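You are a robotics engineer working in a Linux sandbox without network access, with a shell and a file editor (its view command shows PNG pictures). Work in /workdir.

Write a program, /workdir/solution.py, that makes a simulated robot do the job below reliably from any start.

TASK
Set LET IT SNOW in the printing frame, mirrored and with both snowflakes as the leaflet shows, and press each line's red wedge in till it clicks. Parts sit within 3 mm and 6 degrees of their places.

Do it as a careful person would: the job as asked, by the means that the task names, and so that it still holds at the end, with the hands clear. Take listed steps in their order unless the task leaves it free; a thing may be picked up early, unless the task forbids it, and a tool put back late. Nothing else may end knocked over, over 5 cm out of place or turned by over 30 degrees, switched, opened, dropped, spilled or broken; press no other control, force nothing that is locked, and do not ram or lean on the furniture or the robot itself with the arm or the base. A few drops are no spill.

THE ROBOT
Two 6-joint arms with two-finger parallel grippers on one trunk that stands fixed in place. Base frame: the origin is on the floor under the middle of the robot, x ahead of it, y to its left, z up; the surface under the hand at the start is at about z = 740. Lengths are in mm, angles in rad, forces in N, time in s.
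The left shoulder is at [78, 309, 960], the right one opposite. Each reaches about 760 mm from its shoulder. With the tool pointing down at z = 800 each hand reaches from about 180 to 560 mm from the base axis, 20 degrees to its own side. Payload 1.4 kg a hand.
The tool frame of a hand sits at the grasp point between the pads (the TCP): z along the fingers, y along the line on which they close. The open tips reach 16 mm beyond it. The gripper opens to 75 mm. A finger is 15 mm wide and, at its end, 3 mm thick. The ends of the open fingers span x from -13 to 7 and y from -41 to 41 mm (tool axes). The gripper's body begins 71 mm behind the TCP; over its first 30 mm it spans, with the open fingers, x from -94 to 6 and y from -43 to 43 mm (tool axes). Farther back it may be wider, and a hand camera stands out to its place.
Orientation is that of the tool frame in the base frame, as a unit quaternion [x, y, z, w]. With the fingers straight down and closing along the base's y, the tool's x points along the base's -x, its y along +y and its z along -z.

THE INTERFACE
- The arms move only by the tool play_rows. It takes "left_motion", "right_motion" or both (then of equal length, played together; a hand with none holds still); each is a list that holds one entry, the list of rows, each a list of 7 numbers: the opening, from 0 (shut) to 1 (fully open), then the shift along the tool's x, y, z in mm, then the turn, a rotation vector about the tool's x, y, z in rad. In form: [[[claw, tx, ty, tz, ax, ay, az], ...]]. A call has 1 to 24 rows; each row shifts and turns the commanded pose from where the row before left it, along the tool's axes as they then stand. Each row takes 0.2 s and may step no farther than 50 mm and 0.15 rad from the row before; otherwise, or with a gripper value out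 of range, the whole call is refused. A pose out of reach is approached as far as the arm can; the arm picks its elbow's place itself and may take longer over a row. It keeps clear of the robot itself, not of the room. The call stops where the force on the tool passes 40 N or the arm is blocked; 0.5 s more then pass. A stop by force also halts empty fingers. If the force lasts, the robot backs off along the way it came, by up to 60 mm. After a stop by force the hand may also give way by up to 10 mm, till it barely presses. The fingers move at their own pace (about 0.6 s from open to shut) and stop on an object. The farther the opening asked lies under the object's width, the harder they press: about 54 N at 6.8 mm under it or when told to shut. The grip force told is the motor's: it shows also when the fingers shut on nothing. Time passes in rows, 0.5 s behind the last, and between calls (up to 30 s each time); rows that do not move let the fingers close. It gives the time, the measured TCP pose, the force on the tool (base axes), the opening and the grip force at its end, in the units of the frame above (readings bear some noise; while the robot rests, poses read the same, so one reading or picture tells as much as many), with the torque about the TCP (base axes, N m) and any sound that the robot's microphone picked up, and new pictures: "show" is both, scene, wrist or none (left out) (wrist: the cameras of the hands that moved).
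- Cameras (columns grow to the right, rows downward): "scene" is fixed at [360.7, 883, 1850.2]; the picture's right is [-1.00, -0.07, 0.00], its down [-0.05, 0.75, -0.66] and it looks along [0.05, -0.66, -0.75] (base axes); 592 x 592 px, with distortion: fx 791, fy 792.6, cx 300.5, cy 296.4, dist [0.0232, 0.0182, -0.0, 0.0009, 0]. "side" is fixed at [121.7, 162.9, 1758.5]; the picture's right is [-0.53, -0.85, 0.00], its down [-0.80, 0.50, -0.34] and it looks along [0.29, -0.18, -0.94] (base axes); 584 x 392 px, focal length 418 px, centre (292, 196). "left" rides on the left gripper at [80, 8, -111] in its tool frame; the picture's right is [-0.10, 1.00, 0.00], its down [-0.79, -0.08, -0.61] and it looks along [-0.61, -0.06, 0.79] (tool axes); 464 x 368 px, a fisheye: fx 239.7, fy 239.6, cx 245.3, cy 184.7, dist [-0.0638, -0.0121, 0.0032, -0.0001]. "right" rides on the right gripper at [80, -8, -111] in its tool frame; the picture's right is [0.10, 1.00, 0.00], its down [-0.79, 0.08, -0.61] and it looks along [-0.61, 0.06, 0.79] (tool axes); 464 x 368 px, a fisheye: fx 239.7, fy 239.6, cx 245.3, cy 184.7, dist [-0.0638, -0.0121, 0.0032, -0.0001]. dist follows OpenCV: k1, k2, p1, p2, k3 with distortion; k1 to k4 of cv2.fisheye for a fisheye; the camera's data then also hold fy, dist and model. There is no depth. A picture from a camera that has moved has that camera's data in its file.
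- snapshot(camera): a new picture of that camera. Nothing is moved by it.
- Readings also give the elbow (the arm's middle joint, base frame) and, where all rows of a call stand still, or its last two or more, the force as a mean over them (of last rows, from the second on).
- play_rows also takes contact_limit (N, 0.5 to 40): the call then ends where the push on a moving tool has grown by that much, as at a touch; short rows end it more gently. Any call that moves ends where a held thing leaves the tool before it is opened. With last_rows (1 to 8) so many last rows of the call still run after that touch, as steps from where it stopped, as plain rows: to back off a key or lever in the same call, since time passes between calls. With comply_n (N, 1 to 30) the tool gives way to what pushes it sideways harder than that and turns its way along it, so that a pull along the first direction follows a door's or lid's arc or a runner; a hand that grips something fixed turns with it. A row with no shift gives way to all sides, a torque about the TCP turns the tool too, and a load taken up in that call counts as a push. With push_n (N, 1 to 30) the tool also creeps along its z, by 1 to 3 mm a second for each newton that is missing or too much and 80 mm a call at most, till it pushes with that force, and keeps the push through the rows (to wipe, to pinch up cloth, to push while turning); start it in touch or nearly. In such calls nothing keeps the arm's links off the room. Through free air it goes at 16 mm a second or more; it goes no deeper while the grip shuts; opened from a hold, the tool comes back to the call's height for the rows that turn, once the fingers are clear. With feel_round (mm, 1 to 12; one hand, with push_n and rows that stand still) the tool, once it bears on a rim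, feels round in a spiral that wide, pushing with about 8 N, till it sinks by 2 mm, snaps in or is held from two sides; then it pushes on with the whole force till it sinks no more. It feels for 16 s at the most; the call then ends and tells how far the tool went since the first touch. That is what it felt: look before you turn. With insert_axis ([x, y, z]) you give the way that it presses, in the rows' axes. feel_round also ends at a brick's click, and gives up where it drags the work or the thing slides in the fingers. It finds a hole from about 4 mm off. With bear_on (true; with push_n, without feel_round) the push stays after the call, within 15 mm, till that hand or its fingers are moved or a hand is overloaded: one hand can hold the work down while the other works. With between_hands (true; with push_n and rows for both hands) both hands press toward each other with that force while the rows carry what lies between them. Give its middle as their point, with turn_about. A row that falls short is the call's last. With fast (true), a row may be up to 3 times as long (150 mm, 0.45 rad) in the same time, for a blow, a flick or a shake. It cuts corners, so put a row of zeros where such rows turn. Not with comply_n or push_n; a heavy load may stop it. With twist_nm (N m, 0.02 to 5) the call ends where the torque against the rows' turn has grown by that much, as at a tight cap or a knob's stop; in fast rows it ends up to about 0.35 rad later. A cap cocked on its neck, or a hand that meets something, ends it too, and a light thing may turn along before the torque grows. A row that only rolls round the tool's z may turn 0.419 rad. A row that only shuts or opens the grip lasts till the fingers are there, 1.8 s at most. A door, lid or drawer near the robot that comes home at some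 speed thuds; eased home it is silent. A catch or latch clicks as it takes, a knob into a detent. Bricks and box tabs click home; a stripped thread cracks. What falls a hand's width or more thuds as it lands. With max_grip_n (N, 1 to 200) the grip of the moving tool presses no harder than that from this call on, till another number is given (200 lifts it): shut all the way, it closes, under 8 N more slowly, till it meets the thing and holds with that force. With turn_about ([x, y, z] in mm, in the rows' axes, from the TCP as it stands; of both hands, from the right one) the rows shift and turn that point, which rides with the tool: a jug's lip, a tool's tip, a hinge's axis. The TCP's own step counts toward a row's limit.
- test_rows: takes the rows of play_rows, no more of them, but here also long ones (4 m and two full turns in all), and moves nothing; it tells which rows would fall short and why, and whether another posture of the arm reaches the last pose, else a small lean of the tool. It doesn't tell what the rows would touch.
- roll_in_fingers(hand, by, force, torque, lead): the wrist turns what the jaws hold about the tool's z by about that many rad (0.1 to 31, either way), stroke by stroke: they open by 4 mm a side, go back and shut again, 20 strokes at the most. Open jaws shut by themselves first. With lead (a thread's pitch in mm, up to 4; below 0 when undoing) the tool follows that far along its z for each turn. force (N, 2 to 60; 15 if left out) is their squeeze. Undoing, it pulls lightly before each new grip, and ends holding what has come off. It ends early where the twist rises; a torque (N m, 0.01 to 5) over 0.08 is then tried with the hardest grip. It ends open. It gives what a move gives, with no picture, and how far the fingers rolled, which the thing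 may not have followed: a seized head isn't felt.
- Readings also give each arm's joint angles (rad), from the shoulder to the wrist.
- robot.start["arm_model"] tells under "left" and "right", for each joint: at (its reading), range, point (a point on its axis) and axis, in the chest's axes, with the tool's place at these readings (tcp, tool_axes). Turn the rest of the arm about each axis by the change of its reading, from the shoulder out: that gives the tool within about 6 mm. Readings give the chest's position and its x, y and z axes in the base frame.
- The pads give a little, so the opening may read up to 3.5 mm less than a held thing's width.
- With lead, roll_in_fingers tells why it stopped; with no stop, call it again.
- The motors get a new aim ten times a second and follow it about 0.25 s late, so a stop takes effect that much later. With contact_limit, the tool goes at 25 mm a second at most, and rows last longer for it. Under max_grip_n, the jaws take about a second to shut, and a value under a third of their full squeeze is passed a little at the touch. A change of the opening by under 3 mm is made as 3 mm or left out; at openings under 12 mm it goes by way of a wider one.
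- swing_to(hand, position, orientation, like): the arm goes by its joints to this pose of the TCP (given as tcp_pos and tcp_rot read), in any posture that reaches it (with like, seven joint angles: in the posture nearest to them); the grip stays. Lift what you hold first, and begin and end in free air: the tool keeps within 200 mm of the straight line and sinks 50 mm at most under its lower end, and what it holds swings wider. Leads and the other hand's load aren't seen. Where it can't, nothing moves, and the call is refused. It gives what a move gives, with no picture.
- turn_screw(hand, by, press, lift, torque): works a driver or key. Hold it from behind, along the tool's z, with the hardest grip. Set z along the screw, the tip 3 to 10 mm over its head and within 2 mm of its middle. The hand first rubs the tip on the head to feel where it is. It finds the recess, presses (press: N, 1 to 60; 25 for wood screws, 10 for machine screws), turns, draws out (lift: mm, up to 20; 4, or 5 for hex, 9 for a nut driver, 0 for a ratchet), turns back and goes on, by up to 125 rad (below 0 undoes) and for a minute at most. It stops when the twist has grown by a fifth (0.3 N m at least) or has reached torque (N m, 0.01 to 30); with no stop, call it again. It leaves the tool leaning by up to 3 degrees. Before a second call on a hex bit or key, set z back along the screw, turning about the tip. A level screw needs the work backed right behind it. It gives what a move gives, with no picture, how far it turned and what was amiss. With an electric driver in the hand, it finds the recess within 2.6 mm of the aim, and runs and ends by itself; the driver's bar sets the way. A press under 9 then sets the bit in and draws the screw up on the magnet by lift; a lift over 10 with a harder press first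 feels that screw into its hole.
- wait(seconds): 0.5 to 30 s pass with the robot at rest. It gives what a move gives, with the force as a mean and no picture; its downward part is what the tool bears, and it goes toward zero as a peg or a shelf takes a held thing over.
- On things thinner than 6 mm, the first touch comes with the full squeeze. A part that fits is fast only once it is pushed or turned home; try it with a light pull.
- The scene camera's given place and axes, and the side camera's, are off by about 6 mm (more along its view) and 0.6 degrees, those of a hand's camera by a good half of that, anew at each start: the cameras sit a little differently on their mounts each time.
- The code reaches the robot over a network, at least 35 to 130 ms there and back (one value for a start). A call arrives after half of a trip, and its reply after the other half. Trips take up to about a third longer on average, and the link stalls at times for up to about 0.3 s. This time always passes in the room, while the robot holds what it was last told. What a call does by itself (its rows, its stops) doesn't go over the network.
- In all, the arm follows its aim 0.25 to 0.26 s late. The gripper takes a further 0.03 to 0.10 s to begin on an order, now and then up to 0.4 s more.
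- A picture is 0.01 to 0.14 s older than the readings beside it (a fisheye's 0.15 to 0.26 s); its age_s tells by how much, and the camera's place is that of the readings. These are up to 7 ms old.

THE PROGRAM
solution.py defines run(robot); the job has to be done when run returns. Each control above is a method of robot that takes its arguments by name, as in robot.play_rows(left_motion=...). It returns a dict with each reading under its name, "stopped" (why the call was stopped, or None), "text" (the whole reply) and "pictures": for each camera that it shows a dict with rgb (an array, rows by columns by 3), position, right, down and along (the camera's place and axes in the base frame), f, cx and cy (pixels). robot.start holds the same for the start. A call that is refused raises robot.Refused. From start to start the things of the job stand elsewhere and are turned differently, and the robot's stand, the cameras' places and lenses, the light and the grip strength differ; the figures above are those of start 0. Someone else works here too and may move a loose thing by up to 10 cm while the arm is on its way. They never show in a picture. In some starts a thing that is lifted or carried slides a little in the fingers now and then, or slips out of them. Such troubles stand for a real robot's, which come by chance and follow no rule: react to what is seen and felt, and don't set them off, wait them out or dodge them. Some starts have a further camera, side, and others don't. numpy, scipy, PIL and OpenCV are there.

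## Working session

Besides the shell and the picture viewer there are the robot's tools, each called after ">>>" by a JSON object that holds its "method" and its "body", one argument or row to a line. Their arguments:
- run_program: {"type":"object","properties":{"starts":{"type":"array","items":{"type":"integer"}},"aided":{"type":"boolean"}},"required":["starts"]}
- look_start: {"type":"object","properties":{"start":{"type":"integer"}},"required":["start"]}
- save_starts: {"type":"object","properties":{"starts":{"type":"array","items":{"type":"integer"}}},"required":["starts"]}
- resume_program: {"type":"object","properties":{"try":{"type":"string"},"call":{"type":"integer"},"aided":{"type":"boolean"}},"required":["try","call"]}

Start 0 reads:
clock: 0.0
left_tcp_pos: [278.8, 433.1, 954.4]
left_tcp_rot: [-0.007, 1.0, 0.003, -0.014]
left_force: [-0.3, 0.1, 0.4]
left_moment: [0.0, 0.01, 0.03]
left_width: 75.0
left_gripper_force: 0.2
left_joint angles: [-0.461, 0.113, 0.0, 1.813, 1.239, 1.588, -0.449]
left_elbow: [104.8, 322.1, 1221.9]
right_tcp_pos: [340.4, -204.3, 981.0]
right_tcp_rot: [-0.006, 1.0, 0.001, 0.006]
right_force: [-0.1, 0.7, -0.8]
right_moment: [0.01, -0.01, -0.03]
right_width: 75.0
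right_gripper_force: 0.1
right_joint angles: [0.29, 0.241, 0.0, 1.546, 1.34, 1.573, 0.278]
right_elbow: [140.0, -276.1, 1215.9]
chest position: [-0.3, -0.3, 959.9]
chest axes: [[1.0, -0.0002, 0.0], [0.0002, 1.0, 0.0], [0.0, 0.0, 1.0]]
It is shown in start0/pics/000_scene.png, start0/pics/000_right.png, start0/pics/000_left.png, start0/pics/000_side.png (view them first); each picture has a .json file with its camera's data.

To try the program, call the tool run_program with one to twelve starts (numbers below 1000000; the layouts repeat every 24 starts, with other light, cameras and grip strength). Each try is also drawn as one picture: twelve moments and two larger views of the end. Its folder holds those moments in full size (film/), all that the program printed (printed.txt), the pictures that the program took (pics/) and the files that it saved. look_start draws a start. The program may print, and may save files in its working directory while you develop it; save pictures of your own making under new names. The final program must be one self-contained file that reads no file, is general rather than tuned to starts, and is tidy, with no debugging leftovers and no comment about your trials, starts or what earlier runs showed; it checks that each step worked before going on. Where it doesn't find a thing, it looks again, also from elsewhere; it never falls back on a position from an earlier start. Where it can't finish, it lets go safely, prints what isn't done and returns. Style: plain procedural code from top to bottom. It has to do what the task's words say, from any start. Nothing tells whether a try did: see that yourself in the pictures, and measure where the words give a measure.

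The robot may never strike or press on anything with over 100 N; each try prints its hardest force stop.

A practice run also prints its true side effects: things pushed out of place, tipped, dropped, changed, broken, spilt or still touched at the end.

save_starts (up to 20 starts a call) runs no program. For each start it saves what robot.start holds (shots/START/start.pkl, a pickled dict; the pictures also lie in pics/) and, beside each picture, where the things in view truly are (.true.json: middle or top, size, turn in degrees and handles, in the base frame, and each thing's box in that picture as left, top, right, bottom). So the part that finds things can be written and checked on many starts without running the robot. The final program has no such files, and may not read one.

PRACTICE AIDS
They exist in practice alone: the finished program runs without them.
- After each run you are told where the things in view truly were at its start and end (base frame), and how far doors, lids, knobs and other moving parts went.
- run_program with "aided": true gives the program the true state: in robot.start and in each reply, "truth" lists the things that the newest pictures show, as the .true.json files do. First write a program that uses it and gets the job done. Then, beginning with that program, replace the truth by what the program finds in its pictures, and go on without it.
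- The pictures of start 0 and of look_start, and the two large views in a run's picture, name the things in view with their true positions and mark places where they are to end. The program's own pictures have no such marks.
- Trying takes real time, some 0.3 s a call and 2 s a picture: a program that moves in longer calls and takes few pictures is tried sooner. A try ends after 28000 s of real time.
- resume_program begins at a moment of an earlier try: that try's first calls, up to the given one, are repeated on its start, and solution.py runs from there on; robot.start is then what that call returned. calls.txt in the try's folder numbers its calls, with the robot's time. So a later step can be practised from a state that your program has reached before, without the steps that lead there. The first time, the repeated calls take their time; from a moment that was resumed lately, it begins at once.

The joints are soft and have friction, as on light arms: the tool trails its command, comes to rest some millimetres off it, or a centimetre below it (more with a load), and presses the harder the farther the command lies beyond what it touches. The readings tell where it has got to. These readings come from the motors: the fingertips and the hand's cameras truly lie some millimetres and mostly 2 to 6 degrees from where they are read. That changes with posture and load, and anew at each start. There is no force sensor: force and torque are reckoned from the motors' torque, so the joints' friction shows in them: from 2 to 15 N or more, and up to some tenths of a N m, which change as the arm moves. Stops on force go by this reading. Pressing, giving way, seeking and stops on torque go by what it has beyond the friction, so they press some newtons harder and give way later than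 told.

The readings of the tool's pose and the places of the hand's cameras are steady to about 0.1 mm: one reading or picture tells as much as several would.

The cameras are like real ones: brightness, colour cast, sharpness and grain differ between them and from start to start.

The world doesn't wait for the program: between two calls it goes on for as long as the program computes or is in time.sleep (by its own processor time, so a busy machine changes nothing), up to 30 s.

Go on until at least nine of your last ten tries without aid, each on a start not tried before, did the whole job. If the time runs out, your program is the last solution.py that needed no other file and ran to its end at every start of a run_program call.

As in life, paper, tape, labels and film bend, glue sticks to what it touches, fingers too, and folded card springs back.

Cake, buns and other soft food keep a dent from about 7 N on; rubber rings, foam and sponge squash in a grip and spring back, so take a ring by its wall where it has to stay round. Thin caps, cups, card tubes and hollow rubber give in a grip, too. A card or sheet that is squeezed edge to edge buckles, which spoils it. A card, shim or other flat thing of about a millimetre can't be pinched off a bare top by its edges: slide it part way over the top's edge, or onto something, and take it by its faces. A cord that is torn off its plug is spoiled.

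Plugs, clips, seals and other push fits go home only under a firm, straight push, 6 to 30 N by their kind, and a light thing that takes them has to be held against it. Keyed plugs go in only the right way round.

```bash
cd /workdir; ls -laR . | head -50; cat start0/pics/*.json; nproc; free -g; python3 -c "import cv2, scipy, numpy, sys; print(cv2.__version__, scipy.__version__, numpy.__version__, sys.version)"
```

```text
.:
total 16
drwxr-xr-x  4 agent agent 4096 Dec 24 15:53 .
drwxr-xr-x 22 root  root  4096 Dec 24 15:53 ..
drwxr-xr-x  2 agent agent 4096 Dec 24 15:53 pics
drwxr-xr-x  3 agent agent 4096 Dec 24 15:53 start0

./pics:
total 8
drwxr-xr-x 2 agent agent 4096 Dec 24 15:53 .
drwxr-xr-x 4 agent agent 4096 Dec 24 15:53 ..

./start0:
total 12
drwxr-xr-x 3 agent agent 4096 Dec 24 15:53 .
drwxr-xr-x 4 agent agent 4096 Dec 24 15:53 ..
drwxr-xr-x 2 agent agent 4096 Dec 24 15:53 pics

./start0/pics:
total 1252
drwxr-xr-x 2 agent agent   4096 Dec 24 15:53 .
drwxr-xr-x 3 agent agent   4096 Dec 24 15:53 ..
-rw-r--r-- 1 agent agent    275 Jan  1  1970 000_left.json
-rw-r--r-- 1 agent agent 231700 Jan  1  1970 000_left.png
-rw-r--r-- 1 agent agent    273 Jan  1  1970 000_right.json
-rw-r--r-- 1 agent agent 270385 Jan  1  1970 000_right.png
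-rw-r--r-- 1 agent agent    272 Jan  1  1970 000_scene.json
-rw-r--r-- 1 agent agent 420671 Jan  1  1970 000_scene.png
-rw-r--r-- 1 agent agent    192 Jan  1  1970 000_side.json
-rw-r--r-- 1 agent agent 326417 Jan  1  1970 000_side.png
{"position": [201.4, 439.6, 1068.1], "right": [0.0848, 0.9964, 0.0032], "down": [0.8043, -0.0704, 0.5901], "along": [0.5882, -0.0475, -0.8073], "f": 239.7, "cx": 245.3, "cy": 184.7, "fy": 239.6, "dist": [-0.0638, -0.0121, 0.0032, -0.0001], "model": "fisheye", "age_s": 0.174}{"position": [258.8, -212.8, 1090.3], "right": [-0.1091, 0.994, 0.0018], "down": [0.7775, 0.0842, 0.6233], "along": [0.6194, 0.0694, -0.782], "f": 239.7, "cx": 245.3, "cy": 184.7, "fy": 239.6, "dist": [-0.0638, -0.0121, 0.0032, -0.0001], "model": "fisheye", "age_s": 0.184}{"position": [360.7, 883.0, 1850.2], "right": [-0.9976, -0.0697, 0.0], "down": [-0.0522, 0.7475, -0.6622], "along": [0.0462, -0.6606, -0.7493], "f": 791.0, "cx": 300.5, "cy": 296.4, "fy": 792.6, "dist": [0.0232, 0.0182, -0.0, 0.0009, 0], "model": "radial", "age_s": 0.049}{"position": [121.7, 162.9, 1758.5], "right": [-0.5277, -0.8494, 0.0], "down": [-0.7985, 0.496, -0.3412], "along": [0.2898, -0.18, -0.94], "f": 417.6, "cx": 292.0, "cy": 196.0, "age_s": 0.049}2
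               total        used        free      shared  buff/cache   available
Mem:               3           0           3           0           0           3
Swap:              0           0           0
4.12.0 1.16.1 2.3.5 3.13.15 (main, Aug  5 2026, 12:25:43) [GCC 15.3.0]
```

View /workdir/start0/pics/000_scene.png

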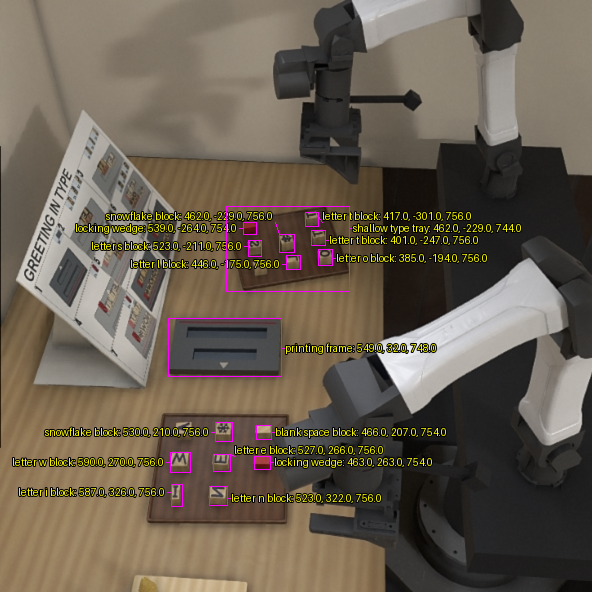

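View /workdir/start0/pics/000_right.png

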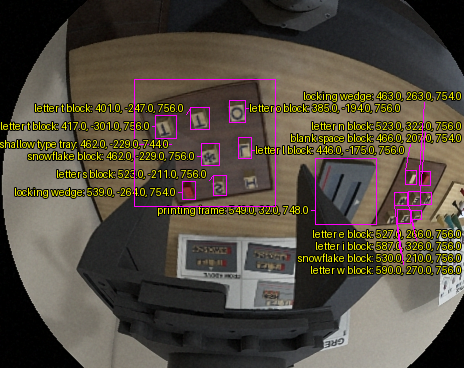

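View /workdir/start0/pics/000_left.png

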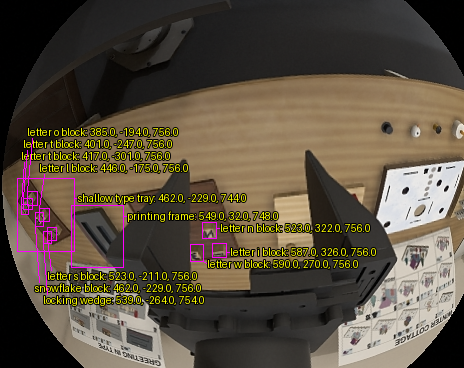

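View /workdir/start0/pics/000_side.png

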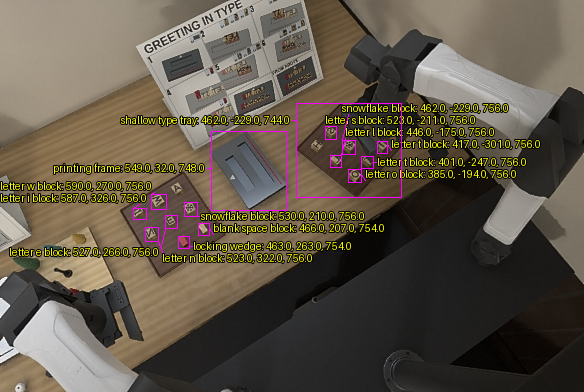

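>>> {"method": "save_starts", "body": {
  "starts": [0,1,2,3,4,5,6,7,8,9,10,11,12,13,14,15,16,17,18,19]
}}

```text
shots/0: start.pkl, pics/000_scene.true.json, pics/000_right.true.json, pics/000_left.true.json, pics/000_side.true.json
shots/1: start.pkl, pics/000_scene.true.json, pics/000_right.true.json, pics/000_left.true.json, pics/000_side.true.json
shots/2: start.pkl, pics/000_scene.true.json, pics/000_right.true.json, pics/000_left.true.json, pics/000_side.true.json
shots/3: start.pkl, pics/000_scene.true.json, pics/000_right.true.json, pics/000_left.true.json, pics/000_side.true.json
shots/4: start.pkl, pics/000_scene.true.json, pics/000_right.true.json, pics/000_left.true.json, pics/000_side.true.json
shots/5: start.pkl, pics/000_scene.true.json, pics/000_right.true.json, pics/000_left.true.json, pics/000_side.true.json
shots/6: start.pkl, pics/000_scene.true.json, pics/000_right.true.json, pics/000_left.true.json, pics/000_side.true.json
shots/7: start.pkl, pics/000_scene.true.json, pics/000_right.true.json, pics/000_left.true.json, pics/000_side.true.json
shots/8: start.pkl, pics/000_scene.true.json, pics/000_right.true.json, pics/000_left.true.json, pics/000_side.true.json
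shots/9: start.pkl, pics/000_scene.true.json, pics/000_right.true.json, pics/000_left.true.json, pics/000_side.true.json
shots/10: start.pkl, pics/000_scene.true.json, pics/000_right.true.json, pics/000_left.true.json, pics/000_side.true.json
shots/11: start.pkl, pics/000_scene.true.json, pics/000_right.true.json, pics/000_left.true.json, pics/000_side.true.json
shots/12: start.pkl, pics/000_scene.true.json, pics/000_right.true.json, pics/000_left.true.json, pics/000_side.true.json
shots/13: start.pkl, pics/000_scene.true.json, pics/000_right.true.json, pics/000_left.true.json, pics/000_side.true.json
shots/14: start.pkl, pics/000_scene.true.json, pics/000_right.true.json, pics/000_left.true.json, pics/000_side.true.json
shots/15: start.pkl, pics/000_scene.true.json, pics/000_right.true.json, pics/000_left.true.json, pics/000_side.true.json
shots/16: start.pkl, pics/000_scene.true.json, pics/000_right.true.json, pics/000_left.true.json, pics/000_side.true.json
shots/17: start.pkl, pics/000_scene.true.json, pics/000_right.true.json, pics/000_left.true.json, pics/000_side.true.json
shots/18: start.pkl, pics/000_scene.true.json, pics/000_right.true.json, pics/000_left.true.json, pics/000_side.true.json
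shots/19: start.pkl, pics/000_scene.true.json, pics/000_right.true.json, pics/000_left.true.json, pics/000_side.true.json
```

>>> {"method": "save_starts", "body": {
  "starts": [20,21,22,23]
}}

```text
shots/20: start.pkl, pics/000_scene.true.json, pics/000_right.true.json, pics/000_left.true.json, pics/000_side.true.json
shots/21: start.pkl, pics/000_scene.true.json, pics/000_right.true.json, pics/000_left.true.json, pics/000_side.true.json
shots/22: start.pkl, pics/000_scene.true.json, pics/000_right.true.json, pics/000_left.true.json, pics/000_side.true.json
shots/23: start.pkl, pics/000_scene.true.json, pics/000_right.true.json, pics/000_left.true.json, pics/000_side.true.json
```

```bash
cd /workdir; ls shots/0/pics; cat shots/0/pics/000_scene.true.json; echo; python3 -c "
import pickle
d=pickle.load(open('shots/0/start.pkl','rb'))
for k,v in d.items():
    if k=='pictures':
        for c,p in v.items(): print(c,{a:(b.shape if hasattr(b,'shape') and a=='rgb' else b) for a,b in p.items()})
    else: print(k,':',v)
"
```

```text
000_left.json
000_left.png
000_left.true.json
000_right.json
000_right.png
000_right.true.json
000_scene.json
000_scene.png
000_scene.true.json
000_side.json
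000_side.png
000_side.true.json
{"time_s": 0.0, "things": [{"name": "printing frame", "centre": [549.0, 32.0, 748.0], "size": [190.0, 115.0, 17.0], "yaw": 3.0, "tilt": 0, "foot_top_z": [740.0, 757.0], "box": [168, 318, 281, 376]}, {"name": "letter l block", "centre": [446.0, -175.0, 756.0], "size": [16.0, 24.0, 23.0], "yaw": -76.0, "tilt": 0, "foot_top_z": [744.0, 767.0], "box": [286, 255, 300, 269]}, {"name": "letter e block", "centre": [527.0, 266.0, 756.0], "size": [17.0, 24.0, 23.0], "yaw": 91.0, "tilt": 0, "foot_top_z": [744.0, 767.0], "box": [213, 454, 230, 471]}, {"name": "letter t block", "centre": [417.0, -301.0, 756.0], "size": [18.0, 24.0, 23.0], "yaw": -73.0, "tilt": 0, "foot_top_z": [744.0, 767.0], "box": [305, 212, 318, 226]}, {"name": "blank space block", "centre": [466.0, 207.0, 754.0], "size": [13.0, 24.0, 20.0], "yaw": -85.0, "tilt": 0, "foot_top_z": [744.0, 763.0], "box": [256, 425, 271, 439]}, {"name": "letter i block", "centre": [587.0, 326.0, 756.0], "size": [12.0, 24.0, 23.0], "yaw": 6.0, "tilt": 0, "foot_top_z": [744.0, 767.0], "box": [171, 484, 182, 506]}, {"name": "letter t block", "centre": [401.0, -247.0, 756.0], "size": [18.0, 24.0, 23.0], "yaw": -71.0, "tilt": 0, "foot_top_z": [744.0, 767.0], "box": [311, 230, 325, 245]}, {"name": "snowflake block", "centre": [530.0, 210.0, 756.0], "size": [22.0, 24.0, 23.0], "yaw": -88.0, "tilt": 0, "foot_top_z": [744.0, 767.0], "box": [215, 422, 232, 441]}, {"name": "letter s block", "centre": [523.0, -211.0, 756.0], "size": [18.0, 24.0, 23.0], "yaw": 104.0, "tilt": 0, "foot_top_z": [744.0, 767.0], "box": [248, 240, 261, 256]}, {"name": "letter n block", "centre": [523.0, 322.0, 756.0], "size": [19.0, 24.0, 23.0], "yaw": -90.0, "tilt": 0, "foot_top_z": [744.0, 767.0], "box": [209, 486, 227, 505]}, {"name":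 "letter o block", "centre": [385.0, -194.0, 756.0], "size": [20.0, 24.0, 23.0], "yaw": -75.0, "tilt": 0, "foot_top_z": [744.0, 767.0], "box": [318, 249, 332, 265]}, {"name": "letter w block", "centre": [590.0, 270.0, 756.0], "size": [26.0, 24.0, 23.0], "yaw": 4.0, "tilt": 0, "foot_top_z": [744.0, 767.0], "box": [170, 452, 190, 472]}, {"name": "snowflake block", "centre": [462.0, -229.0, 756.0], "size": [22.0, 24.0, 23.0], "yaw": -71.0, "tilt": 0, "foot_top_z": [744.0, 767.0], "box": [279, 234, 294, 252]}, {"name": "locking wedge", "centre": [539.0, -264.0, 754.0], "size": [14.0, 24.0, 20.0], "yaw": -73.0, "tilt": 0, "foot_top_z": [744.0, 764.0], "box": [243, 222, 256, 234]}, {"name": "locking wedge", "centre": [463.0, 263.0, 754.0], "size": [14.0, 24.0, 20.0], "yaw": -87.0, "tilt": 0, "foot_top_z": [744.0, 764.0], "box": [254, 456, 270, 469]}, {"name": "shallow type tray", "centre": [462.0, -229.0, 744.0], "size": [190.0, 210.0, 9.0], "yaw": -73.0, "tilt": 0, "foot_top_z": [740.0, 749.0], "box": [226, 206, 349, 291]}]}
stopped : None
text : clock: 0.0
left_tcp_pos: [278.8, 433.1, 954.4]
left_tcp_rot: [-0.007, 1.0, 0.003, -0.014]
left_force: [-0.3, 0.1, 0.4]
left_moment: [0.0, 0.01, 0.03]
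left_width: 75.0
left_gripper_force: 0.2
left_joint angles: [-0.461, 0.113, 0.0, 1.813, 1.239, 1.588, -0.449]
left_elbow: [104.8, 322.1, 1221.9]
right_tcp_pos: [340.4, -204.3, 981.0]
right_tcp_rot: [-0.006, 1.0, 0.001, 0.006]
right_force: [-0.1, 0.7, -0.8]
right_moment: [0.01, -0.01, -0.03]
right_width: 75.0
right_gripper_force: 0.1
right_joint angles: [0.29, 0.241, 0.0, 1.546, 1.34, 1.573, 0.278]
right_elbow: [140.0, -276.1, 1215.9]
chest position: [-0.3, -0.3, 959.9]
chest axes: [[1.0, -0.0002, 0.0], [0.0002, 1.0, 0.0], [0.0, 0.0, 1.0]]
clock : 0.0
left_tcp_pos : [278.8, 433.1, 954.4]
left_tcp_rot : [-0.007, 1.0, 0.003, -0.014]
left_force : [-0.3, 0.1, 0.4]
left_moment : [0.0, 0.01, 0.03]
left_width : 75.0
left_gripper_force : 0.2
left_joint angles : [-0.461, 0.113, 0.0, 1.813, 1.239, 1.588, -0.449]
left_elbow : [104.8, 322.1, 1221.9]
right_tcp_pos : [340.4, -204.3, 981.0]
right_tcp_rot : [-0.006, 1.0, 0.001, 0.006]
right_force : [-0.1, 0.7, -0.8]
right_moment : [0.01, -0.01, -0.03]
right_width : 75.0
right_gripper_force : 0.1
right_joint angles : [0.29, 0.241, 0.0, 1.546, 1.34, 1.573, 0.278]
right_elbow : [140.0, -276.1, 1215.9]
chest position : [-0.3, -0.3, 959.9]
chest axes : [[1.0, -0.0002, 0.0], [0.0002, 1.0, 0.0], [0.0, 0.0, 1.0]]
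scene {'position': array([ 360.7,  883. , 1850.2]), 'right': array([-0.9976, -0.0697,  0.    ]), 'down': array([-0.0522,  0.7475, -0.6622]), 'along': array([ 0.0462, -0.6606, -0.7493]), 'f': 791.0, 'cx': 300.5, 'cy': 296.4, 'fy': 792.6, 'dist': array([ 0.0232,  0.0182, -0.    ,  0.0009,  0.    ]), 'model': 'radial', 'age_s': 0.049, 'rgb': (592, 592, 3)}
right {'position': array([ 258.8, -212.8, 1090.3]), 'right': array([-0.1091,  0.994 ,  0.0018]), 'down': array([0.7775, 0.0842, 0.6233]), 'along': array([ 0.6194,  0.0694, -0.782 ]), 'f': 239.7, 'cx': 245.3, 'cy': 184.7, 'fy': 239.6, 'dist': array([-0.0638, -0.0121,  0.0032, -0.0001]), 'model': 'fisheye', 'age_s': 0.184, 'rgb': (368, 464, 3)}
left {'position': array([ 201.4,  439.6, 1068.1]), 'right': array([0.0848, 0.9964, 0.0032]), 'down': array([ 0.8043, -0.0704,  0.5901]), 'along': array([ 0.5882, -0.0475, -0.8073]), 'f': 239.7, 'cx': 245.3, 'cy': 184.7, 'fy': 239.6, 'dist': array([-0.0638, -0.0121,  0.0032, -0.0001]), 'model': 'fisheye', 'age_s': 0.174, 'rgb': (368, 464, 3)}
side {'position': array([ 121.7,  162.9, 1758.5]), 'right': array([-0.5277, -0.8494,  0.    ]), 'down': array([-0.7985,  0.496 , -0.3412]), 'along': array([ 0.2898, -0.18  , -0.94  ]), 'f': 417.6, 'cx': 292.0, 'cy': 196.0, 'age_s': 0.049, 'rgb': (392, 584, 3)}
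arm_model : {'left': {'at': [-0.46147, 0.11327, 0.0, 1.81287, 1.23866, 1.5879, -0.44785], 'range': [[-2.58309, 3.01942], [-1.53589, 2.05949], [0.0, 0.0], [0.03491, 3.05433], [-1.53589, 1.53589], [0.03491, 3.10669], [-2.05949, 2.05949]], 'point': [[60.0, 300.0, -40.9], [77.9, 308.9, 0.0], [77.9, 308.9, 0.0], [104.6, 322.2, 262.3], [329.0, 433.7, 233.3], [362.8, 450.6, 158.4], [326.5, 433.2, 124.1]], 'axis': [[0.0, 0.0, -1.0], [-0.4452, 0.8954, 0.0], [0.0, 0.0, 0.0], [-0.4452, 0.8954, 0.0], [-0.4452, 0.8954, 0.0], [0.8952, 0.4451, -0.0231], [0.0283, -0.0051, 0.9996]], 'slides': [False, False, False, False, False, False, False], 'tcp': [278.8, 433.2, -5.6], 'tool_axes': [[-0.9995, -0.0134, 0.0283], [-0.0133, 0.9999, 0.0054], [-0.0283, 0.0051, -0.9996]]}, 'right': {'at': [0.28938, 0.24155, 0.0, 1.54723, 1.33989, 1.57184, 0.27733], 'range': [[-2.58309, 3.01942], [-1.53589, 2.05949], [0.0, 0.0], [0.03491, 3.05433], [-1.53589, 1.53589], [0.03491, 3.10669], [-2.05949, 2.05949]], 'point': [[60.0, -300.0, -40.9], [79.2, -294.3, 0.0], [79.2, -294.3, 0.0], [139.7, -276.2, 256.3], [381.4, -204.3, 262.0], [420.1, -192.7, 188.5], [382.7, -203.9, 152.7]], 'axis': [[0.0, 0.0, 1.0], [-0.2854, 0.9584, 0.0], [0.0, 0.0, 0.0], [-0.2854, 0.9584, 0.0], [-0.2854, 0.9584, 0.0], [-0.9583, -0.2854, -0.0131], [0.0129, 0.0027, -0.9999]], 'slides': [False, False, False, False, False, False, False], 'tcp': [340.4, -204.1, 21.1], 'tool_axes': [[-0.9998, -0.0122, -0.0129], [-0.0122, 0.9999, 0.0026], [0.0129, 0.0027, -0.9999]]}}
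```

```bash
cd /workdir; mkdir -p v; cat > summ.py <<'E'
import json,glob,pickle,numpy as np
for s in range(24):
    T={}
    for f in glob.glob(f'shots/{s}/pics/*.true.json'):
        for t in json.load(open(f))['things']:
            T[(t['name'],tuple(t['centre']))]=t
    d=pickle.load(open(f'shots/{s}/start.pkl','rb'))
    print('START',s,d['left_tcp_pos'],d['right_tcp_pos'],d['chest position'],{c:(p['rgb'].shape[:2],np.round(p['position']).tolist(),p['f']) for c,p in d['pictures'].items() if c in('scene','side')})
    print('   ','; '.join(f"{k[0].replace(' block','').replace('letter ','')} {int(t['centre'][0])},{int(t['centre'][1])},{int(t['centre'][2])} y{int(t['yaw'])}" for k,t in sorted(T.items())))
E
python3 summ.py
python3 -c "
from PIL import Image
for c in ['scene','side','left','right']:
    im=Image.open(f'shots/0/pics/000_{c}.png'); im.resize((im.width*2,im.height*2),Image.LANCZOS).save(f'v/s0_{c}.png')
"
```

```text
START 0 [278.8, 433.1, 954.4] [340.4, -204.3, 981.0] [-0.3, -0.3, 959.9] {'scene': ((592, 592), [361.0, 883.0, 1850.0], 791.0), 'side': ((392, 584), [122.0, 163.0, 1758.0], 417.6)}
    blank space 466,207,754 y-85; e 527,266,756 y91; i 587,326,756 y6; l 446,-175,756 y-76; n 523,322,756 y-90; o 385,-194,756 y-75; s 523,-211,756 y104; t 401,-247,756 y-71; t 417,-301,756 y-73; w 590,270,756 y4; locking wedge 463,263,754 y-87; locking wedge 539,-264,754 y-73; printing frame 549,32,748 y3; shallow type tray 462,-229,744 y-73; snowflake 462,-229,756 y-71; snowflake 530,210,756 y-88
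START 1 [296.6, 400.3, 957.3] [300.8, -260.1, 958.0] [-0.1, -0.0, 960.1] {'scene': ((592, 592), [383.0, 610.0, 1582.0], 631.6), 'side': ((392, 584), [134.0, 276.0, 2088.0], 538.5)}
    blank space 509,85,754 y-84; e 570,145,756 y92; i 631,205,756 y6; l 586,-268,756 y-108; n 567,201,756 y-89; o 524,-252,756 y-106; s 633,-339,756 y72; t 495,-360,756 y-105; t 509,-306,756 y-103; w 634,149,756 y4; locking wedge 506,141,754 y-87; locking wedge 618,-393,754 y-105; printing frame 485,-47,748 y-4; snowflake 571,-322,756 y-103; snowflake 573,89,756 y-88; snowman hat 455,555,746 y-90
START 2 [267.8, 71.2, 981.4] [349.0, -185.2, 957.8] [-0.1, 0.1, 960.1] {'scene': ((592, 592), [720.0, 381.0, 1622.0], 586.7), 'side': ((392, 584), [107.0, 158.0, 1724.0], 534.3)}
    blank space 345,240,754 y-101; e 420,280,756 y75; i 496,319,756 y-11; l 454,-167,756 y-98; n 433,334,756 y-106; o 391,-161,756 y-97; s 513,-229,756 y82; t 380,-273,756 y-95; t 385,-217,756 y-93; w 483,265,756 y-13; locking wedge 358,295,754 y-104; locking wedge 507,-285,754 y-96; printing frame 356,23,748 y143; shallow type tray 449,-223,744 y-96; snowflake 407,225,756 y-105; snowflake 449,-223,756 y-93
START 3 [297.5, 399.1, 957.5] [308.7, -247.5, 957.8] [-0.2, -0.0, 960.1] {'scene': ((592, 592), [512.0, 539.0, 1670.0], 655.3), 'side': ((392, 584), [168.0, 34.0, 1828.0], 538.5)}
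    blank space 304,168,754 y-93; gate post 385,485,772 y-90; e 374,217,756 y83; i 443,267,756 y-3; l 423,-246,756 y-94; n 379,273,756 y-98; o 359,-245,756 y-92; s 486,-304,756 y86; t 357,-357,756 y-91; t 358,-301,756 y-89; w 437,211,756 y-5; locking wedge 310,223,754 y-96; locking wedge 485,-360,754 y-91; printing frame 436,-10,748 y-17; snowflake 368,161,756 y-97; snowflake 422,-302,756 y-88
START 4 [313.9, 344.8, 958.5] [274.4, -371.6, 1025.4] [0.1, -0.0, 960.1] {'scene': ((592, 592), [504.0, 625.0, 1440.0], 791.0), 'side': ((392, 584), [406.0, -420.0, 1860.0], 431.6)}
    blank space 616,-117,754 y-146; e 698,-142,756 y30; i 779,-167,756 y-55; l 328,-457,756 y-126; n 745,-113,756 y-151; o 274,-422,756 y-124; s 351,-539,756 y54; t 213,-516,756 y-123; t 244,-469,756 y-121; w 731,-197,756 y-58; locking wedge 320,-586,754 y-123; locking wedge 664,-88,754 y-148; printing frame 498,-335,748 y33; shallow type tray 297,-504,744 y-123; snowflake 297,-504,756 y-121; snowflake 650,-172,756 y-150
START 5 [310.2, 119.3, 959.6] [284.8, -176.6, 1016.6] [0.2, -0.1, 960.1] {'scene': ((592, 592), [741.0, 586.0, 1452.0], 608.4), 'side': ((392, 584), [114.0, 440.0, 2016.0], 538.5)}
    blank space 418,246,754 y-94; e 487,294,756 y82; i 557,343,756 y-3; l 434,-153,756 y-91; n 493,350,756 y-99; o 370,-155,756 y-89; s 499,-206,756 y89; t 371,-211,756 y-86; t 373,-267,756 y-88; w 551,287,756 y-5; locking wedge 424,301,754 y-96; locking wedge 501,-262,754 y-88; printing frame 488,20,748 y78; shallow type tray 435,-209,744 y-88; snowflake 435,-209,756 y-86; snowflake 481,239,756 y-98
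START 6 [325.1, 91.3, 957.5] [370.2, -248.0, 957.9] [-0.2, 0.3, 959.9] {'scene': ((592, 592), [515.0, 576.0, 1573.0], 611.3), 'side': ((392, 584), [-18.0, 150.0, 2047.0], 538.5)}
    blank space 387,216,754 y-85; e 448,275,756 y91; i 509,334,756 y6; l 469,-190,756 y-103; n 445,331,756 y-90; o 406,-179,756 y-101; s 523,-256,756 y77; t 387,-289,756 y-99; t 396,-234,756 y-97; w 512,278,756 y4; locking wedge 384,271,754 y-87; locking wedge 513,-311,754 y-100; printing frame 393,-16,748 y-169; shallow type tray 459,-245,744 y-100; snowflake 451,219,756 y-89; snowflake 459,-245,756 y-97
START 7 [306.0, 136.6, 981.8] [349.5, -186.9, 958.1] [0.1, -0.1, 960.0] {'scene': ((592, 592), [-77.0, 1030.0, 1488.0], 791.0), 'side': ((392, 584), [561.0, 319.0, 1697.0], 396.4)}
    blank space 418,247,754 y-56; e 443,328,756 y120; i 469,409,756 y34; l 439,-101,756 y-109; n 414,375,756 y-61; o 378,-83,756 y-108; s 485,-173,756 y71; t 346,-190,756 y-106; t 362,-137,756 y-104; w 498,361,756 y32; locking wedge 389,294,754 y-59; locking wedge 469,-227,754 y-106; printing frame 430,50,748 y-176; shallow type tray 423,-155,744 y-106; snowflake 423,-155,756 y-104; snowflake 472,280,756 y-60
START 8 [291.6, 413.7, 957.2] [330.2, -215.8, 958.3] [0.1, 0.2, 960.0] {'scene': ((592, 592), [97.0, -427.0, 1584.0], 548.0), 'side': ((392, 584), [381.0, 49.0, 1819.0], 385.5)}
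    blank space 495,153,754 y-67; e 535,228,756 y109; i 576,302,756 y24; l 588,-245,756 y-104; n 516,280,756 y-72; o 525,-232,756 y-103; s 639,-312,756 y76; t 503,-342,756 y-101; t 514,-287,756 y-99; w 595,250,756 y21; locking wedge 476,205,754 y-69; locking wedge 628,-367,754 y-101; printing frame 553,-20,748 y-12; snowflake 555,175,756 y-71; snowflake 577,-299,756 y-99; snowman hat 455,605,746 y-90
START 9 [315.3, 115.7, 994.6] [312.0, -114.1, 959.8] [0.1, 0.1, 960.1] {'scene': ((592, 592), [398.0, 814.0, 1361.0], 631.0), 'side': ((392, 584), [-124.0, 737.0, 1048.0], 538.5)}
    blank space 441,271,754 y-84; e 501,331,756 y92; i 561,391,756 y7; l 533,-136,756 y-96; n 497,387,756 y-89; o 469,-133,756 y-95; s 594,-196,756 y84; t 463,-245,756 y-93; t 466,-189,756 y-91; w 565,335,756 y4; locking wedge 437,327,754 y-86; locking wedge 590,-252,754 y-93; printing frame 396,77,748 y104; shallow type tray 530,-192,744 y-93; snowflake 505,275,756 y-88; snowflake 530,-192,756 y-91
START 10 [285.4, 429.6, 956.9] [342.9, -196.6, 958.4] [-0.1, -0.0, 960.1] {'scene': ((592, 592), [416.0, 770.0, 1403.0], 672.1), 'side': ((392, 584), [801.0, 175.0, 2082.0], 538.5)}
    blank space 454,217,754 y-94; e 523,266,756 y82; i 593,315,756 y-3; l 486,-200,756 y-79; n 529,321,756 y-99; o 424,-215,756 y-78; s 561,-239,756 y101; t 437,-269,756 y-74; t 450,-324,756 y-76; w 587,259,756 y-5; locking wedge 460,272,754 y-96; locking wedge 574,-294,754 y-76; printing frame 520,28,748 y37; shallow type tray 499,-254,744 y-76; snowflake 499,-254,756 y-74; snowflake 517,210,756 y-98
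START 11 [313.3, 344.6, 955.8] [318.7, -350.7, 957.7] [0.1, -0.0, 960.1] {'scene': ((592, 592), [1088.0, 663.0, 1608.0], 791.0), 'side': ((392, 584), [321.0, -46.0, 1859.0], 538.5)}
    blank space 540,-59,754 y-149; e 620,-88,756 y27; h 370,-458,756 y-143; i 700,-116,756 y-58; l 332,-407,756 y-146; n 669,-61,756 y-154; o 294,-355,756 y-145; s 325,-492,756 y34; t 204,-422,756 y-143; t 249,-389,756 y-141; w 651,-144,756 y-60; locking wedge 280,-525,754 y-143; locking wedge 589,-32,754 y-151; printing frame 384,-220,748 y105; snowflake 287,-440,756 y-141; snowflake 571,-115,756 y-153
START 12 [312.7, 116.1, 959.5] [350.2, -181.4, 958.1] [-0.2, -0.1, 960.0] {'scene': ((592, 592), [-29.0, 555.0, 1908.0], 791.0), 'side': ((392, 584), [699.0, -351.0, 2041.0], 538.5)}
    blank space 388,230,754 y-98; e 461,273,756 y78; i 535,317,756 y-8; l 467,-185,756 y-106; n 472,328,756 y-103; o 405,-171,756 y-104; s 517,-254,756 y74; t 380,-280,756 y-102; t 392,-225,756 y-100; w 524,262,756 y-10; locking wedge 399,285,754 y-101; locking wedge 505,-308,754 y-103; printing frame 506,14,748 y105; shallow type tray 455,-240,744 y-103; snowflake 451,218,756 y-102; snowflake 455,-240,756 y-100
START 13 [313.8, 345.3, 957.1] [275.9, -281.6, 957.4] [0.0, 0.2, 960.1] {'scene': ((592, 592), [604.0, 545.0, 1522.0], 670.4), 'side': ((392, 584), [93.0, -272.0, 1849.0], 463.8)}
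    blank space 597,-173,754 y-119; e 680,-158,756 y58; i 764,-142,756 y-28; l 320,-433,756 y-146; n 709,-110,756 y-124; o 281,-381,756 y-145; s 313,-518,756 y34; t 191,-448,756 y-143; t 236,-415,756 y-141; w 735,-190,756 y-30; locking wedge 267,-551,754 y-144; locking wedge 625,-125,754 y-121; printing frame 403,-232,748 y-172; shallow type tray 274,-466,744 y-144; snowflake 274,-466,756 y-141; snowflake 652,-206,756 y-122
START 14 [266.4, 450.6, 978.4] [348.0, -184.5, 958.3] [-0.1, -0.1, 960.1] {'scene': ((592, 592), [606.0, 669.0, 1584.0], 657.8), 'side': ((392, 584), [-14.0, 256.0, 2116.0], 538.5)}
    blank space 374,250,754 y-91; e 442,302,756 y85; i 509,354,756 y0; l 402,-132,756 y-101; n 445,358,756 y-96; o 339,-123,756 y-99; s 458,-196,756 y79; t 323,-234,756 y-98; t 331,-179,756 y-96; w 506,298,756 y-3; locking wedge 378,306,754 y-93; locking wedge 450,-252,754 y-98; printing frame 464,62,748 y57; shallow type tray 394,-188,744 y-98; snowflake 394,-188,756 y-95; snowflake 438,246,756 y-95
START 15 [277.7, 434.7, 957.3] [303.5, -137.4, 958.4] [-0.1, -0.1, 960.1] {'scene': ((592, 592), [631.0, 821.0, 1394.0], 718.4), 'side': ((392, 584), [277.0, -168.0, 1783.0], 476.4)}
    blank space 493,263,754 y-111; e 574,289,756 y65; i 655,315,756 y-20; l 501,-180,756 y-100; n 596,341,756 y-116; o 438,-172,756 y-99; s 557,-244,756 y80; t 423,-283,756 y-97; t 431,-227,756 y-95; w 633,264,756 y-23; locking wedge 515,315,754 y-113; locking wedge 550,-299,754 y-97; printing frame 490,27,748 y89; shallow type tray 494,-235,744 y-97; snowflake 494,-235,756 y-95; snowflake 552,238,756 y-115
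START 16 [295.5, 401.8, 955.5] [293.6, -264.3, 991.9] [-0.1, 0.2, 959.9] {'scene': ((592, 592), [784.0, -452.0, 1625.0], 558.9), 'side': ((392, 584), [214.0, 213.0, 1788.0], 426.9)}
    blank space 402,77,754 y-72; gate post 485,435,772 y-90; e 449,148,756 y104; i 495,219,756 y19; l 471,-223,756 y-88; n 433,202,756 y-77; o 407,-229,756 y-86; s 540,-273,756 y92; t 412,-285,756 y-83; t 417,-340,756 y-85; w 510,166,756 y17; locking wedge 387,131,754 y-74; locking wedge 545,-329,754 y-85; printing frame 566,-56,748 y-180; snowflake 464,94,756 y-76; snowflake 476,-279,756 y-82
START 17 [264.1, 66.6, 1002.4] [360.6, -251.8, 957.9] [0.2, 0.2, 959.9] {'scene': ((592, 592), [630.0, 589.0, 1444.0], 613.5), 'side': ((392, 584), [-42.0, 732.0, 1185.0], 538.5)}
    blank space 302,205,754 y-91; e 369,257,756 y85; i 437,309,756 y0; l 429,-197,756 y-100; n 373,312,756 y-96; o 365,-188,756 y-99; s 485,-260,756 y80; t 351,-299,756 y-97; t 358,-244,756 y-95; w 433,253,756 y-3; locking wedge 305,260,754 y-93; locking wedge 478,-316,754 y-97; printing frame 303,-25,748 y-172; shallow type tray 421,-252,744 y-97; snowflake 366,201,756 y-95; snowflake 421,-252,756 y-95
START 18 [275.2, 13.7, 959.1] [280.5, -277.9, 989.3] [0.1, -0.1, 960.0] {'scene': ((592, 592), [489.0, 335.0, 2114.0], 791.0), 'side': ((392, 584), [-160.0, 678.0, 1191.0], 538.5)}
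    blank space 289,147,754 y-82; e 347,210,756 y95; i 404,272,756 y9; l 314,-222,756 y-99; n 341,265,756 y-87; o 250,-216,756 y-97; s 372,-284,756 y81; t 239,-328,756 y-95; t 245,-272,756 y-93; w 410,217,756 y7; locking wedge 283,203,754 y-84; locking wedge 367,-340,754 y-96; printing frame 373,-8,748 y-22; shallow type tray 309,-278,744 y-96; snowflake 309,-278,756 y-93; snowflake 353,154,756 y-85
START 19 [276.4, 8.2, 960.3] [276.2, -284.1, 957.4] [0.1, -0.0, 960.0] {'scene': ((592, 592), [367.0, 678.0, 1325.0], 694.4), 'side': ((392, 584), [-159.0, 457.0, 1856.0], 538.5)}
    blank space 302,105,754 y-90; e 368,158,756 y86; i 434,212,756 y1; l 440,-210,756 y-106; n 370,214,756 y-95; o 378,-196,756 y-104; s 490,-279,756 y74; t 353,-305,756 y-103; t 365,-250,756 y-101; w 432,156,756 y-1; locking wedge 304,161,754 y-92; locking wedge 477,-334,754 y-103; printing frame 396,-56,748 y-177; shallow type tray 428,-265,744 y-103; snowflake 366,103,756 y-94; snowflake 428,-265,756 y-101
START 20 [292.4, 406.0, 955.4] [326.2, -222.7, 1004.1] [-0.0, -0.0, 960.1] {'scene': ((592, 592), [617.0, 957.0, 1696.0], 791.0), 'side': ((392, 584), [179.0, 173.0, 1773.0], 373.3)}
    blank space 382,153,754 y-57; gate post 435,485,772 y-90; e 409,234,756 y119; i 435,315,756 y34; l 452,-219,756 y-69; n 380,282,756 y-62; o 393,-244,756 y-68; s 533,-244,756 y111; t 416,-296,756 y-64; t 439,-347,756 y-66; w 464,267,756 y31; locking wedge 354,202,754 y-59; locking wedge 556,-295,754 y-66; printing frame 472,-23,748 y-145; snowflake 437,186,756 y-61; snowflake 475,-270,756 y-64
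START 21 [272.8, 32.0, 981.6] [353.9, -263.0, 959.1] [0.1, -0.1, 960.0] {'scene': ((592, 592), [27.0, 626.0, 1335.0], 746.3), 'side': ((392, 584), [300.0, 286.0, 2088.0], 538.5)}
    blank space 261,186,754 y-112; e 343,211,756 y64; i 424,235,756 y-22; l 359,-222,756 y-63; n 366,262,756 y-117; o 304,-254,756 y-62; s 443,-239,756 y117; t 331,-302,756 y-58; t 359,-351,756 y-60; w 401,184,756 y-24; locking wedge 284,237,754 y-115; locking wedge 470,-288,754 y-60; printing frame 413,-26,748 y-4; shallow type tray 387,-271,744 y-60; snowflake 319,160,756 y-116; snowflake 387,-271,756 y-58
START 22 [273.5, 441.9, 953.2] [300.3, -140.2, 996.7] [-0.0, 0.0, 959.9] {'scene': ((592, 592), [231.0, 496.0, 1637.0], 630.4), 'side': ((392, 584), [157.0, -198.0, 2072.0], 538.5)}
    blank space 513,229,754 y-86; e 575,288,756 y90; i 637,346,756 y5; l 520,-162,756 y-68; n 573,344,756 y-91; o 462,-189,756 y-66; s 602,-186,756 y112; t 486,-240,756 y-63; t 509,-290,756 y-65; w 639,290,756 y3; locking wedge 511,285,754 y-88; locking wedge 625,-236,754 y-65; printing frame 646,35,748 y-26; snowflake 544,-213,756 y-63; snowflake 577,232,756 y-90; snowman hat 455,655,746 y-90
START 23 [306.4, 373.5, 956.7] [316.7, -342.2, 956.9] [0.1, -0.1, 960.2] {'scene': ((592, 592), [749.0, 388.0, 1601.0], 584.8), 'side': ((392, 584), [61.0, 126.0, 1758.0], 501.9)}
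    blank space 366,90,754 y-75; gate post 435,435,772 y-90; e 416,159,756 y101; i 467,227,756 y15; l 435,-284,756 y-112; n 404,214,756 y-80; o 374,-263,756 y-110; s 477,-357,756 y68; t 338,-369,756 y-109; t 356,-316,756 y-106; w 479,173,756 y13; locking wedge 354,145,754 y-78; locking wedge 459,-410,754 y-109; printing frame 357,-60,748 y177; snowflake 417,-337,756 y-106; snowflake 429,104,756 y-79
```

View /workdir/v/s0_scene.png

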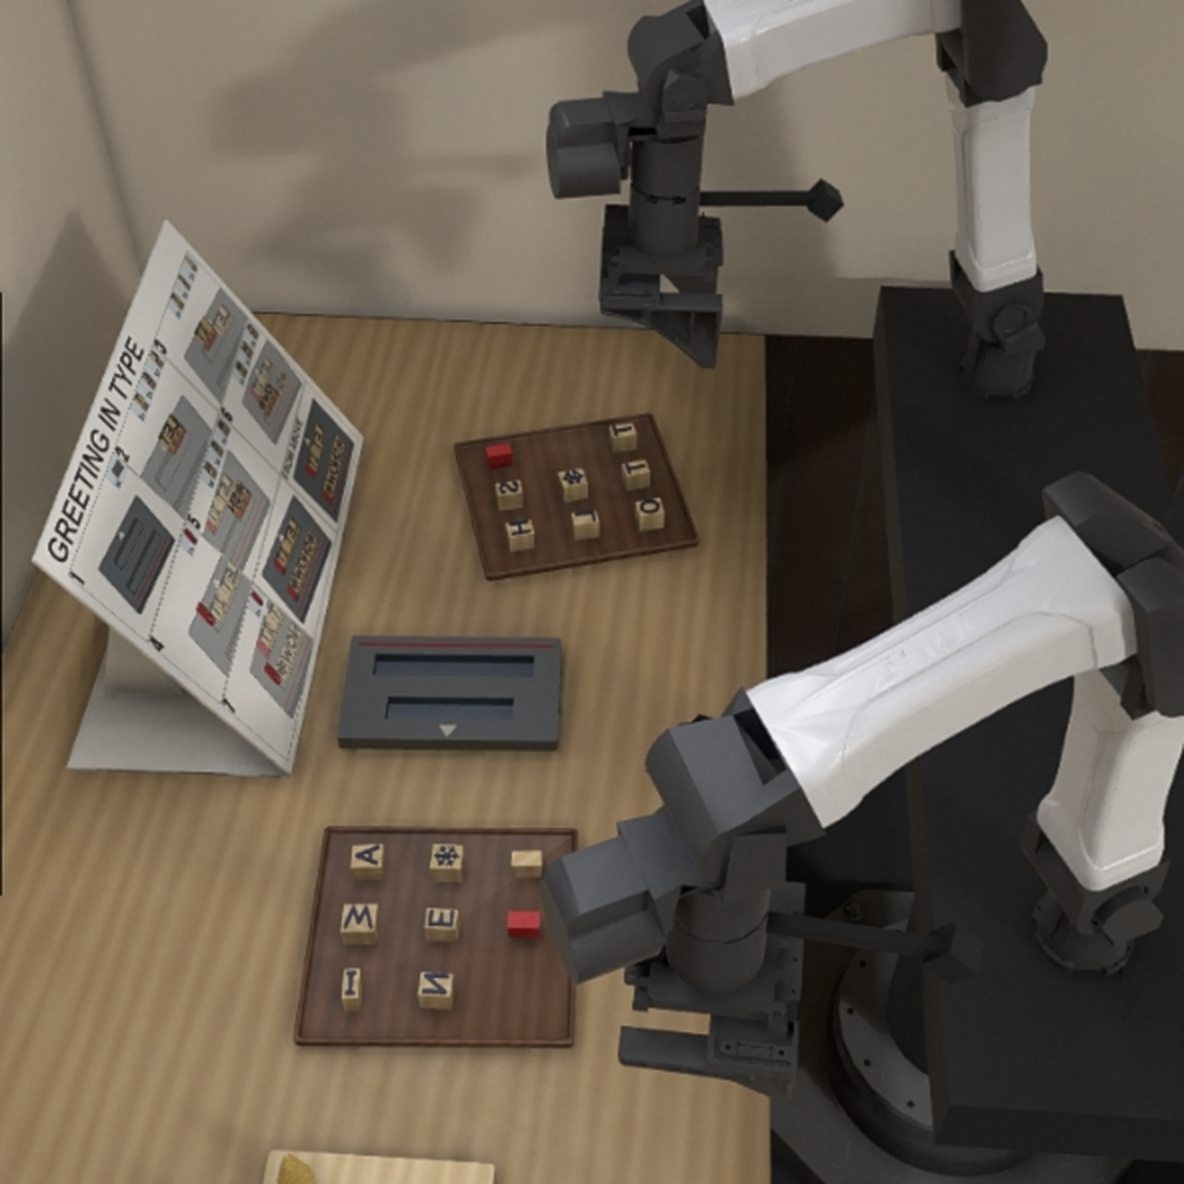

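View /workdir/v/s0_side.png

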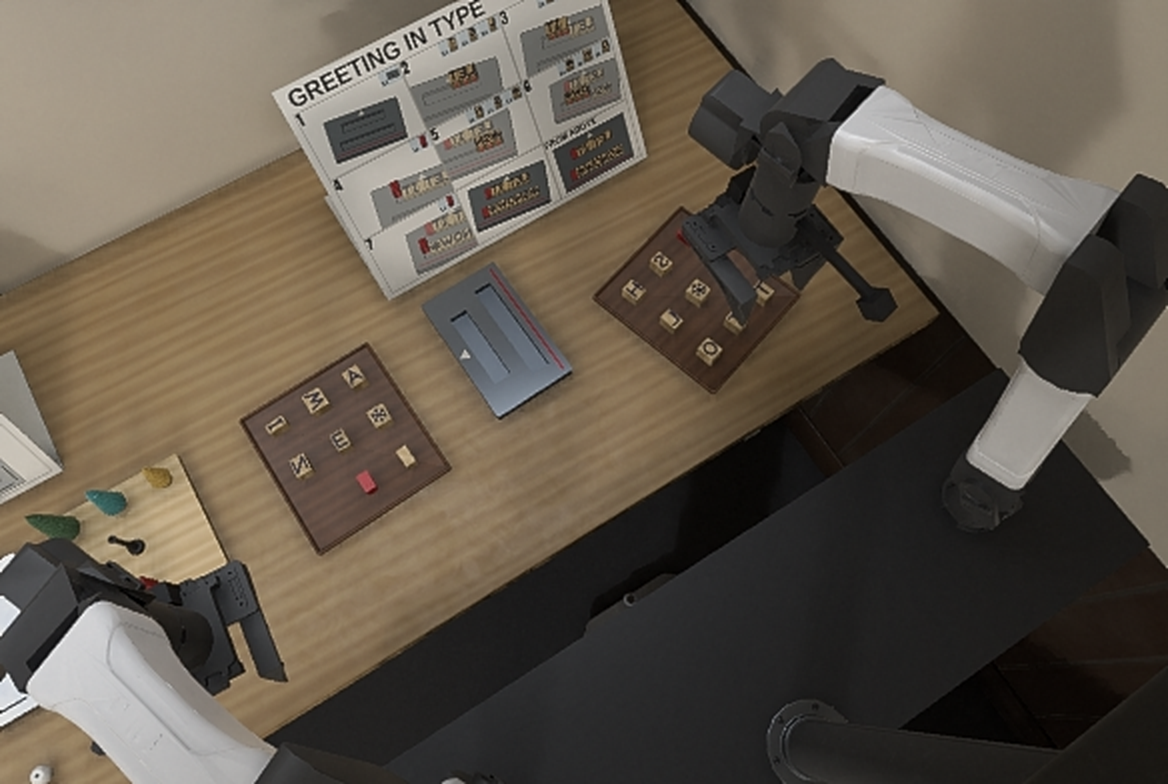

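View /workdir/v/s0_right.png

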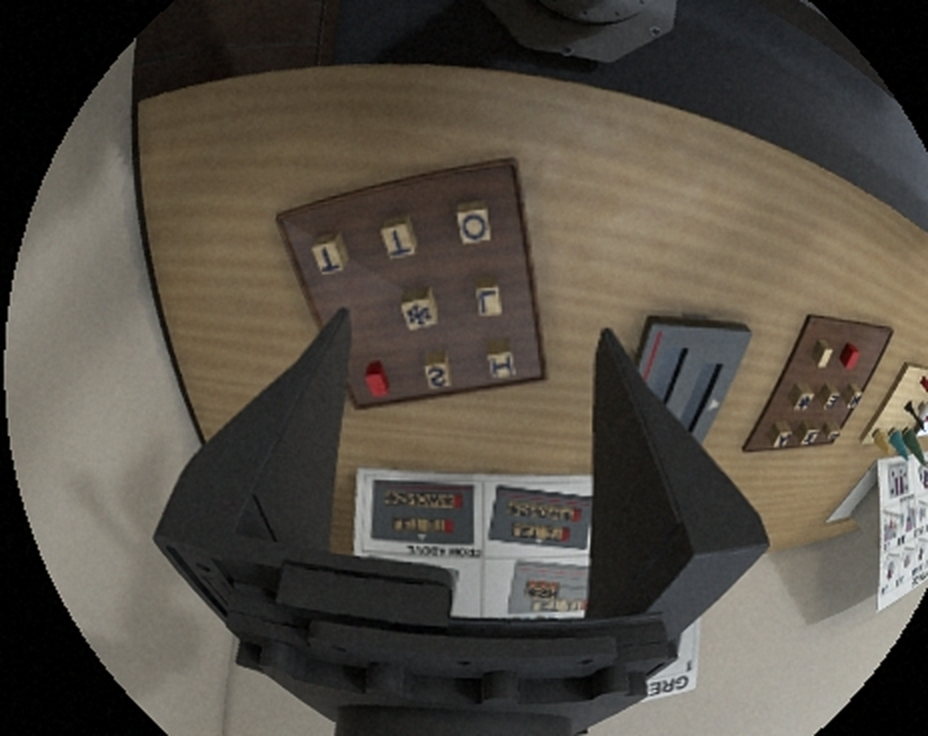

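```bash
cd /workdir; python3 -c "
from PIL import Image, ImageDraw
for k in range(2):
    W=Image.new('RGB',(592*4,592*3))
    for i in range(12):
        s=k*12+i
        im=Image.open(f'shots/{s}/pics/000_scene.png'); ImageDraw.Draw(im).text((5,5),str(s),fill=(255,255,0),font_size=30); W.paste(im,(592*(i%4),592*(i//4)))
    W.resize((592*4*5//6,592*3*5//6),Image.LANCZOS).save(f'v/all{k}.png')
"
```

```text
(no output)
```

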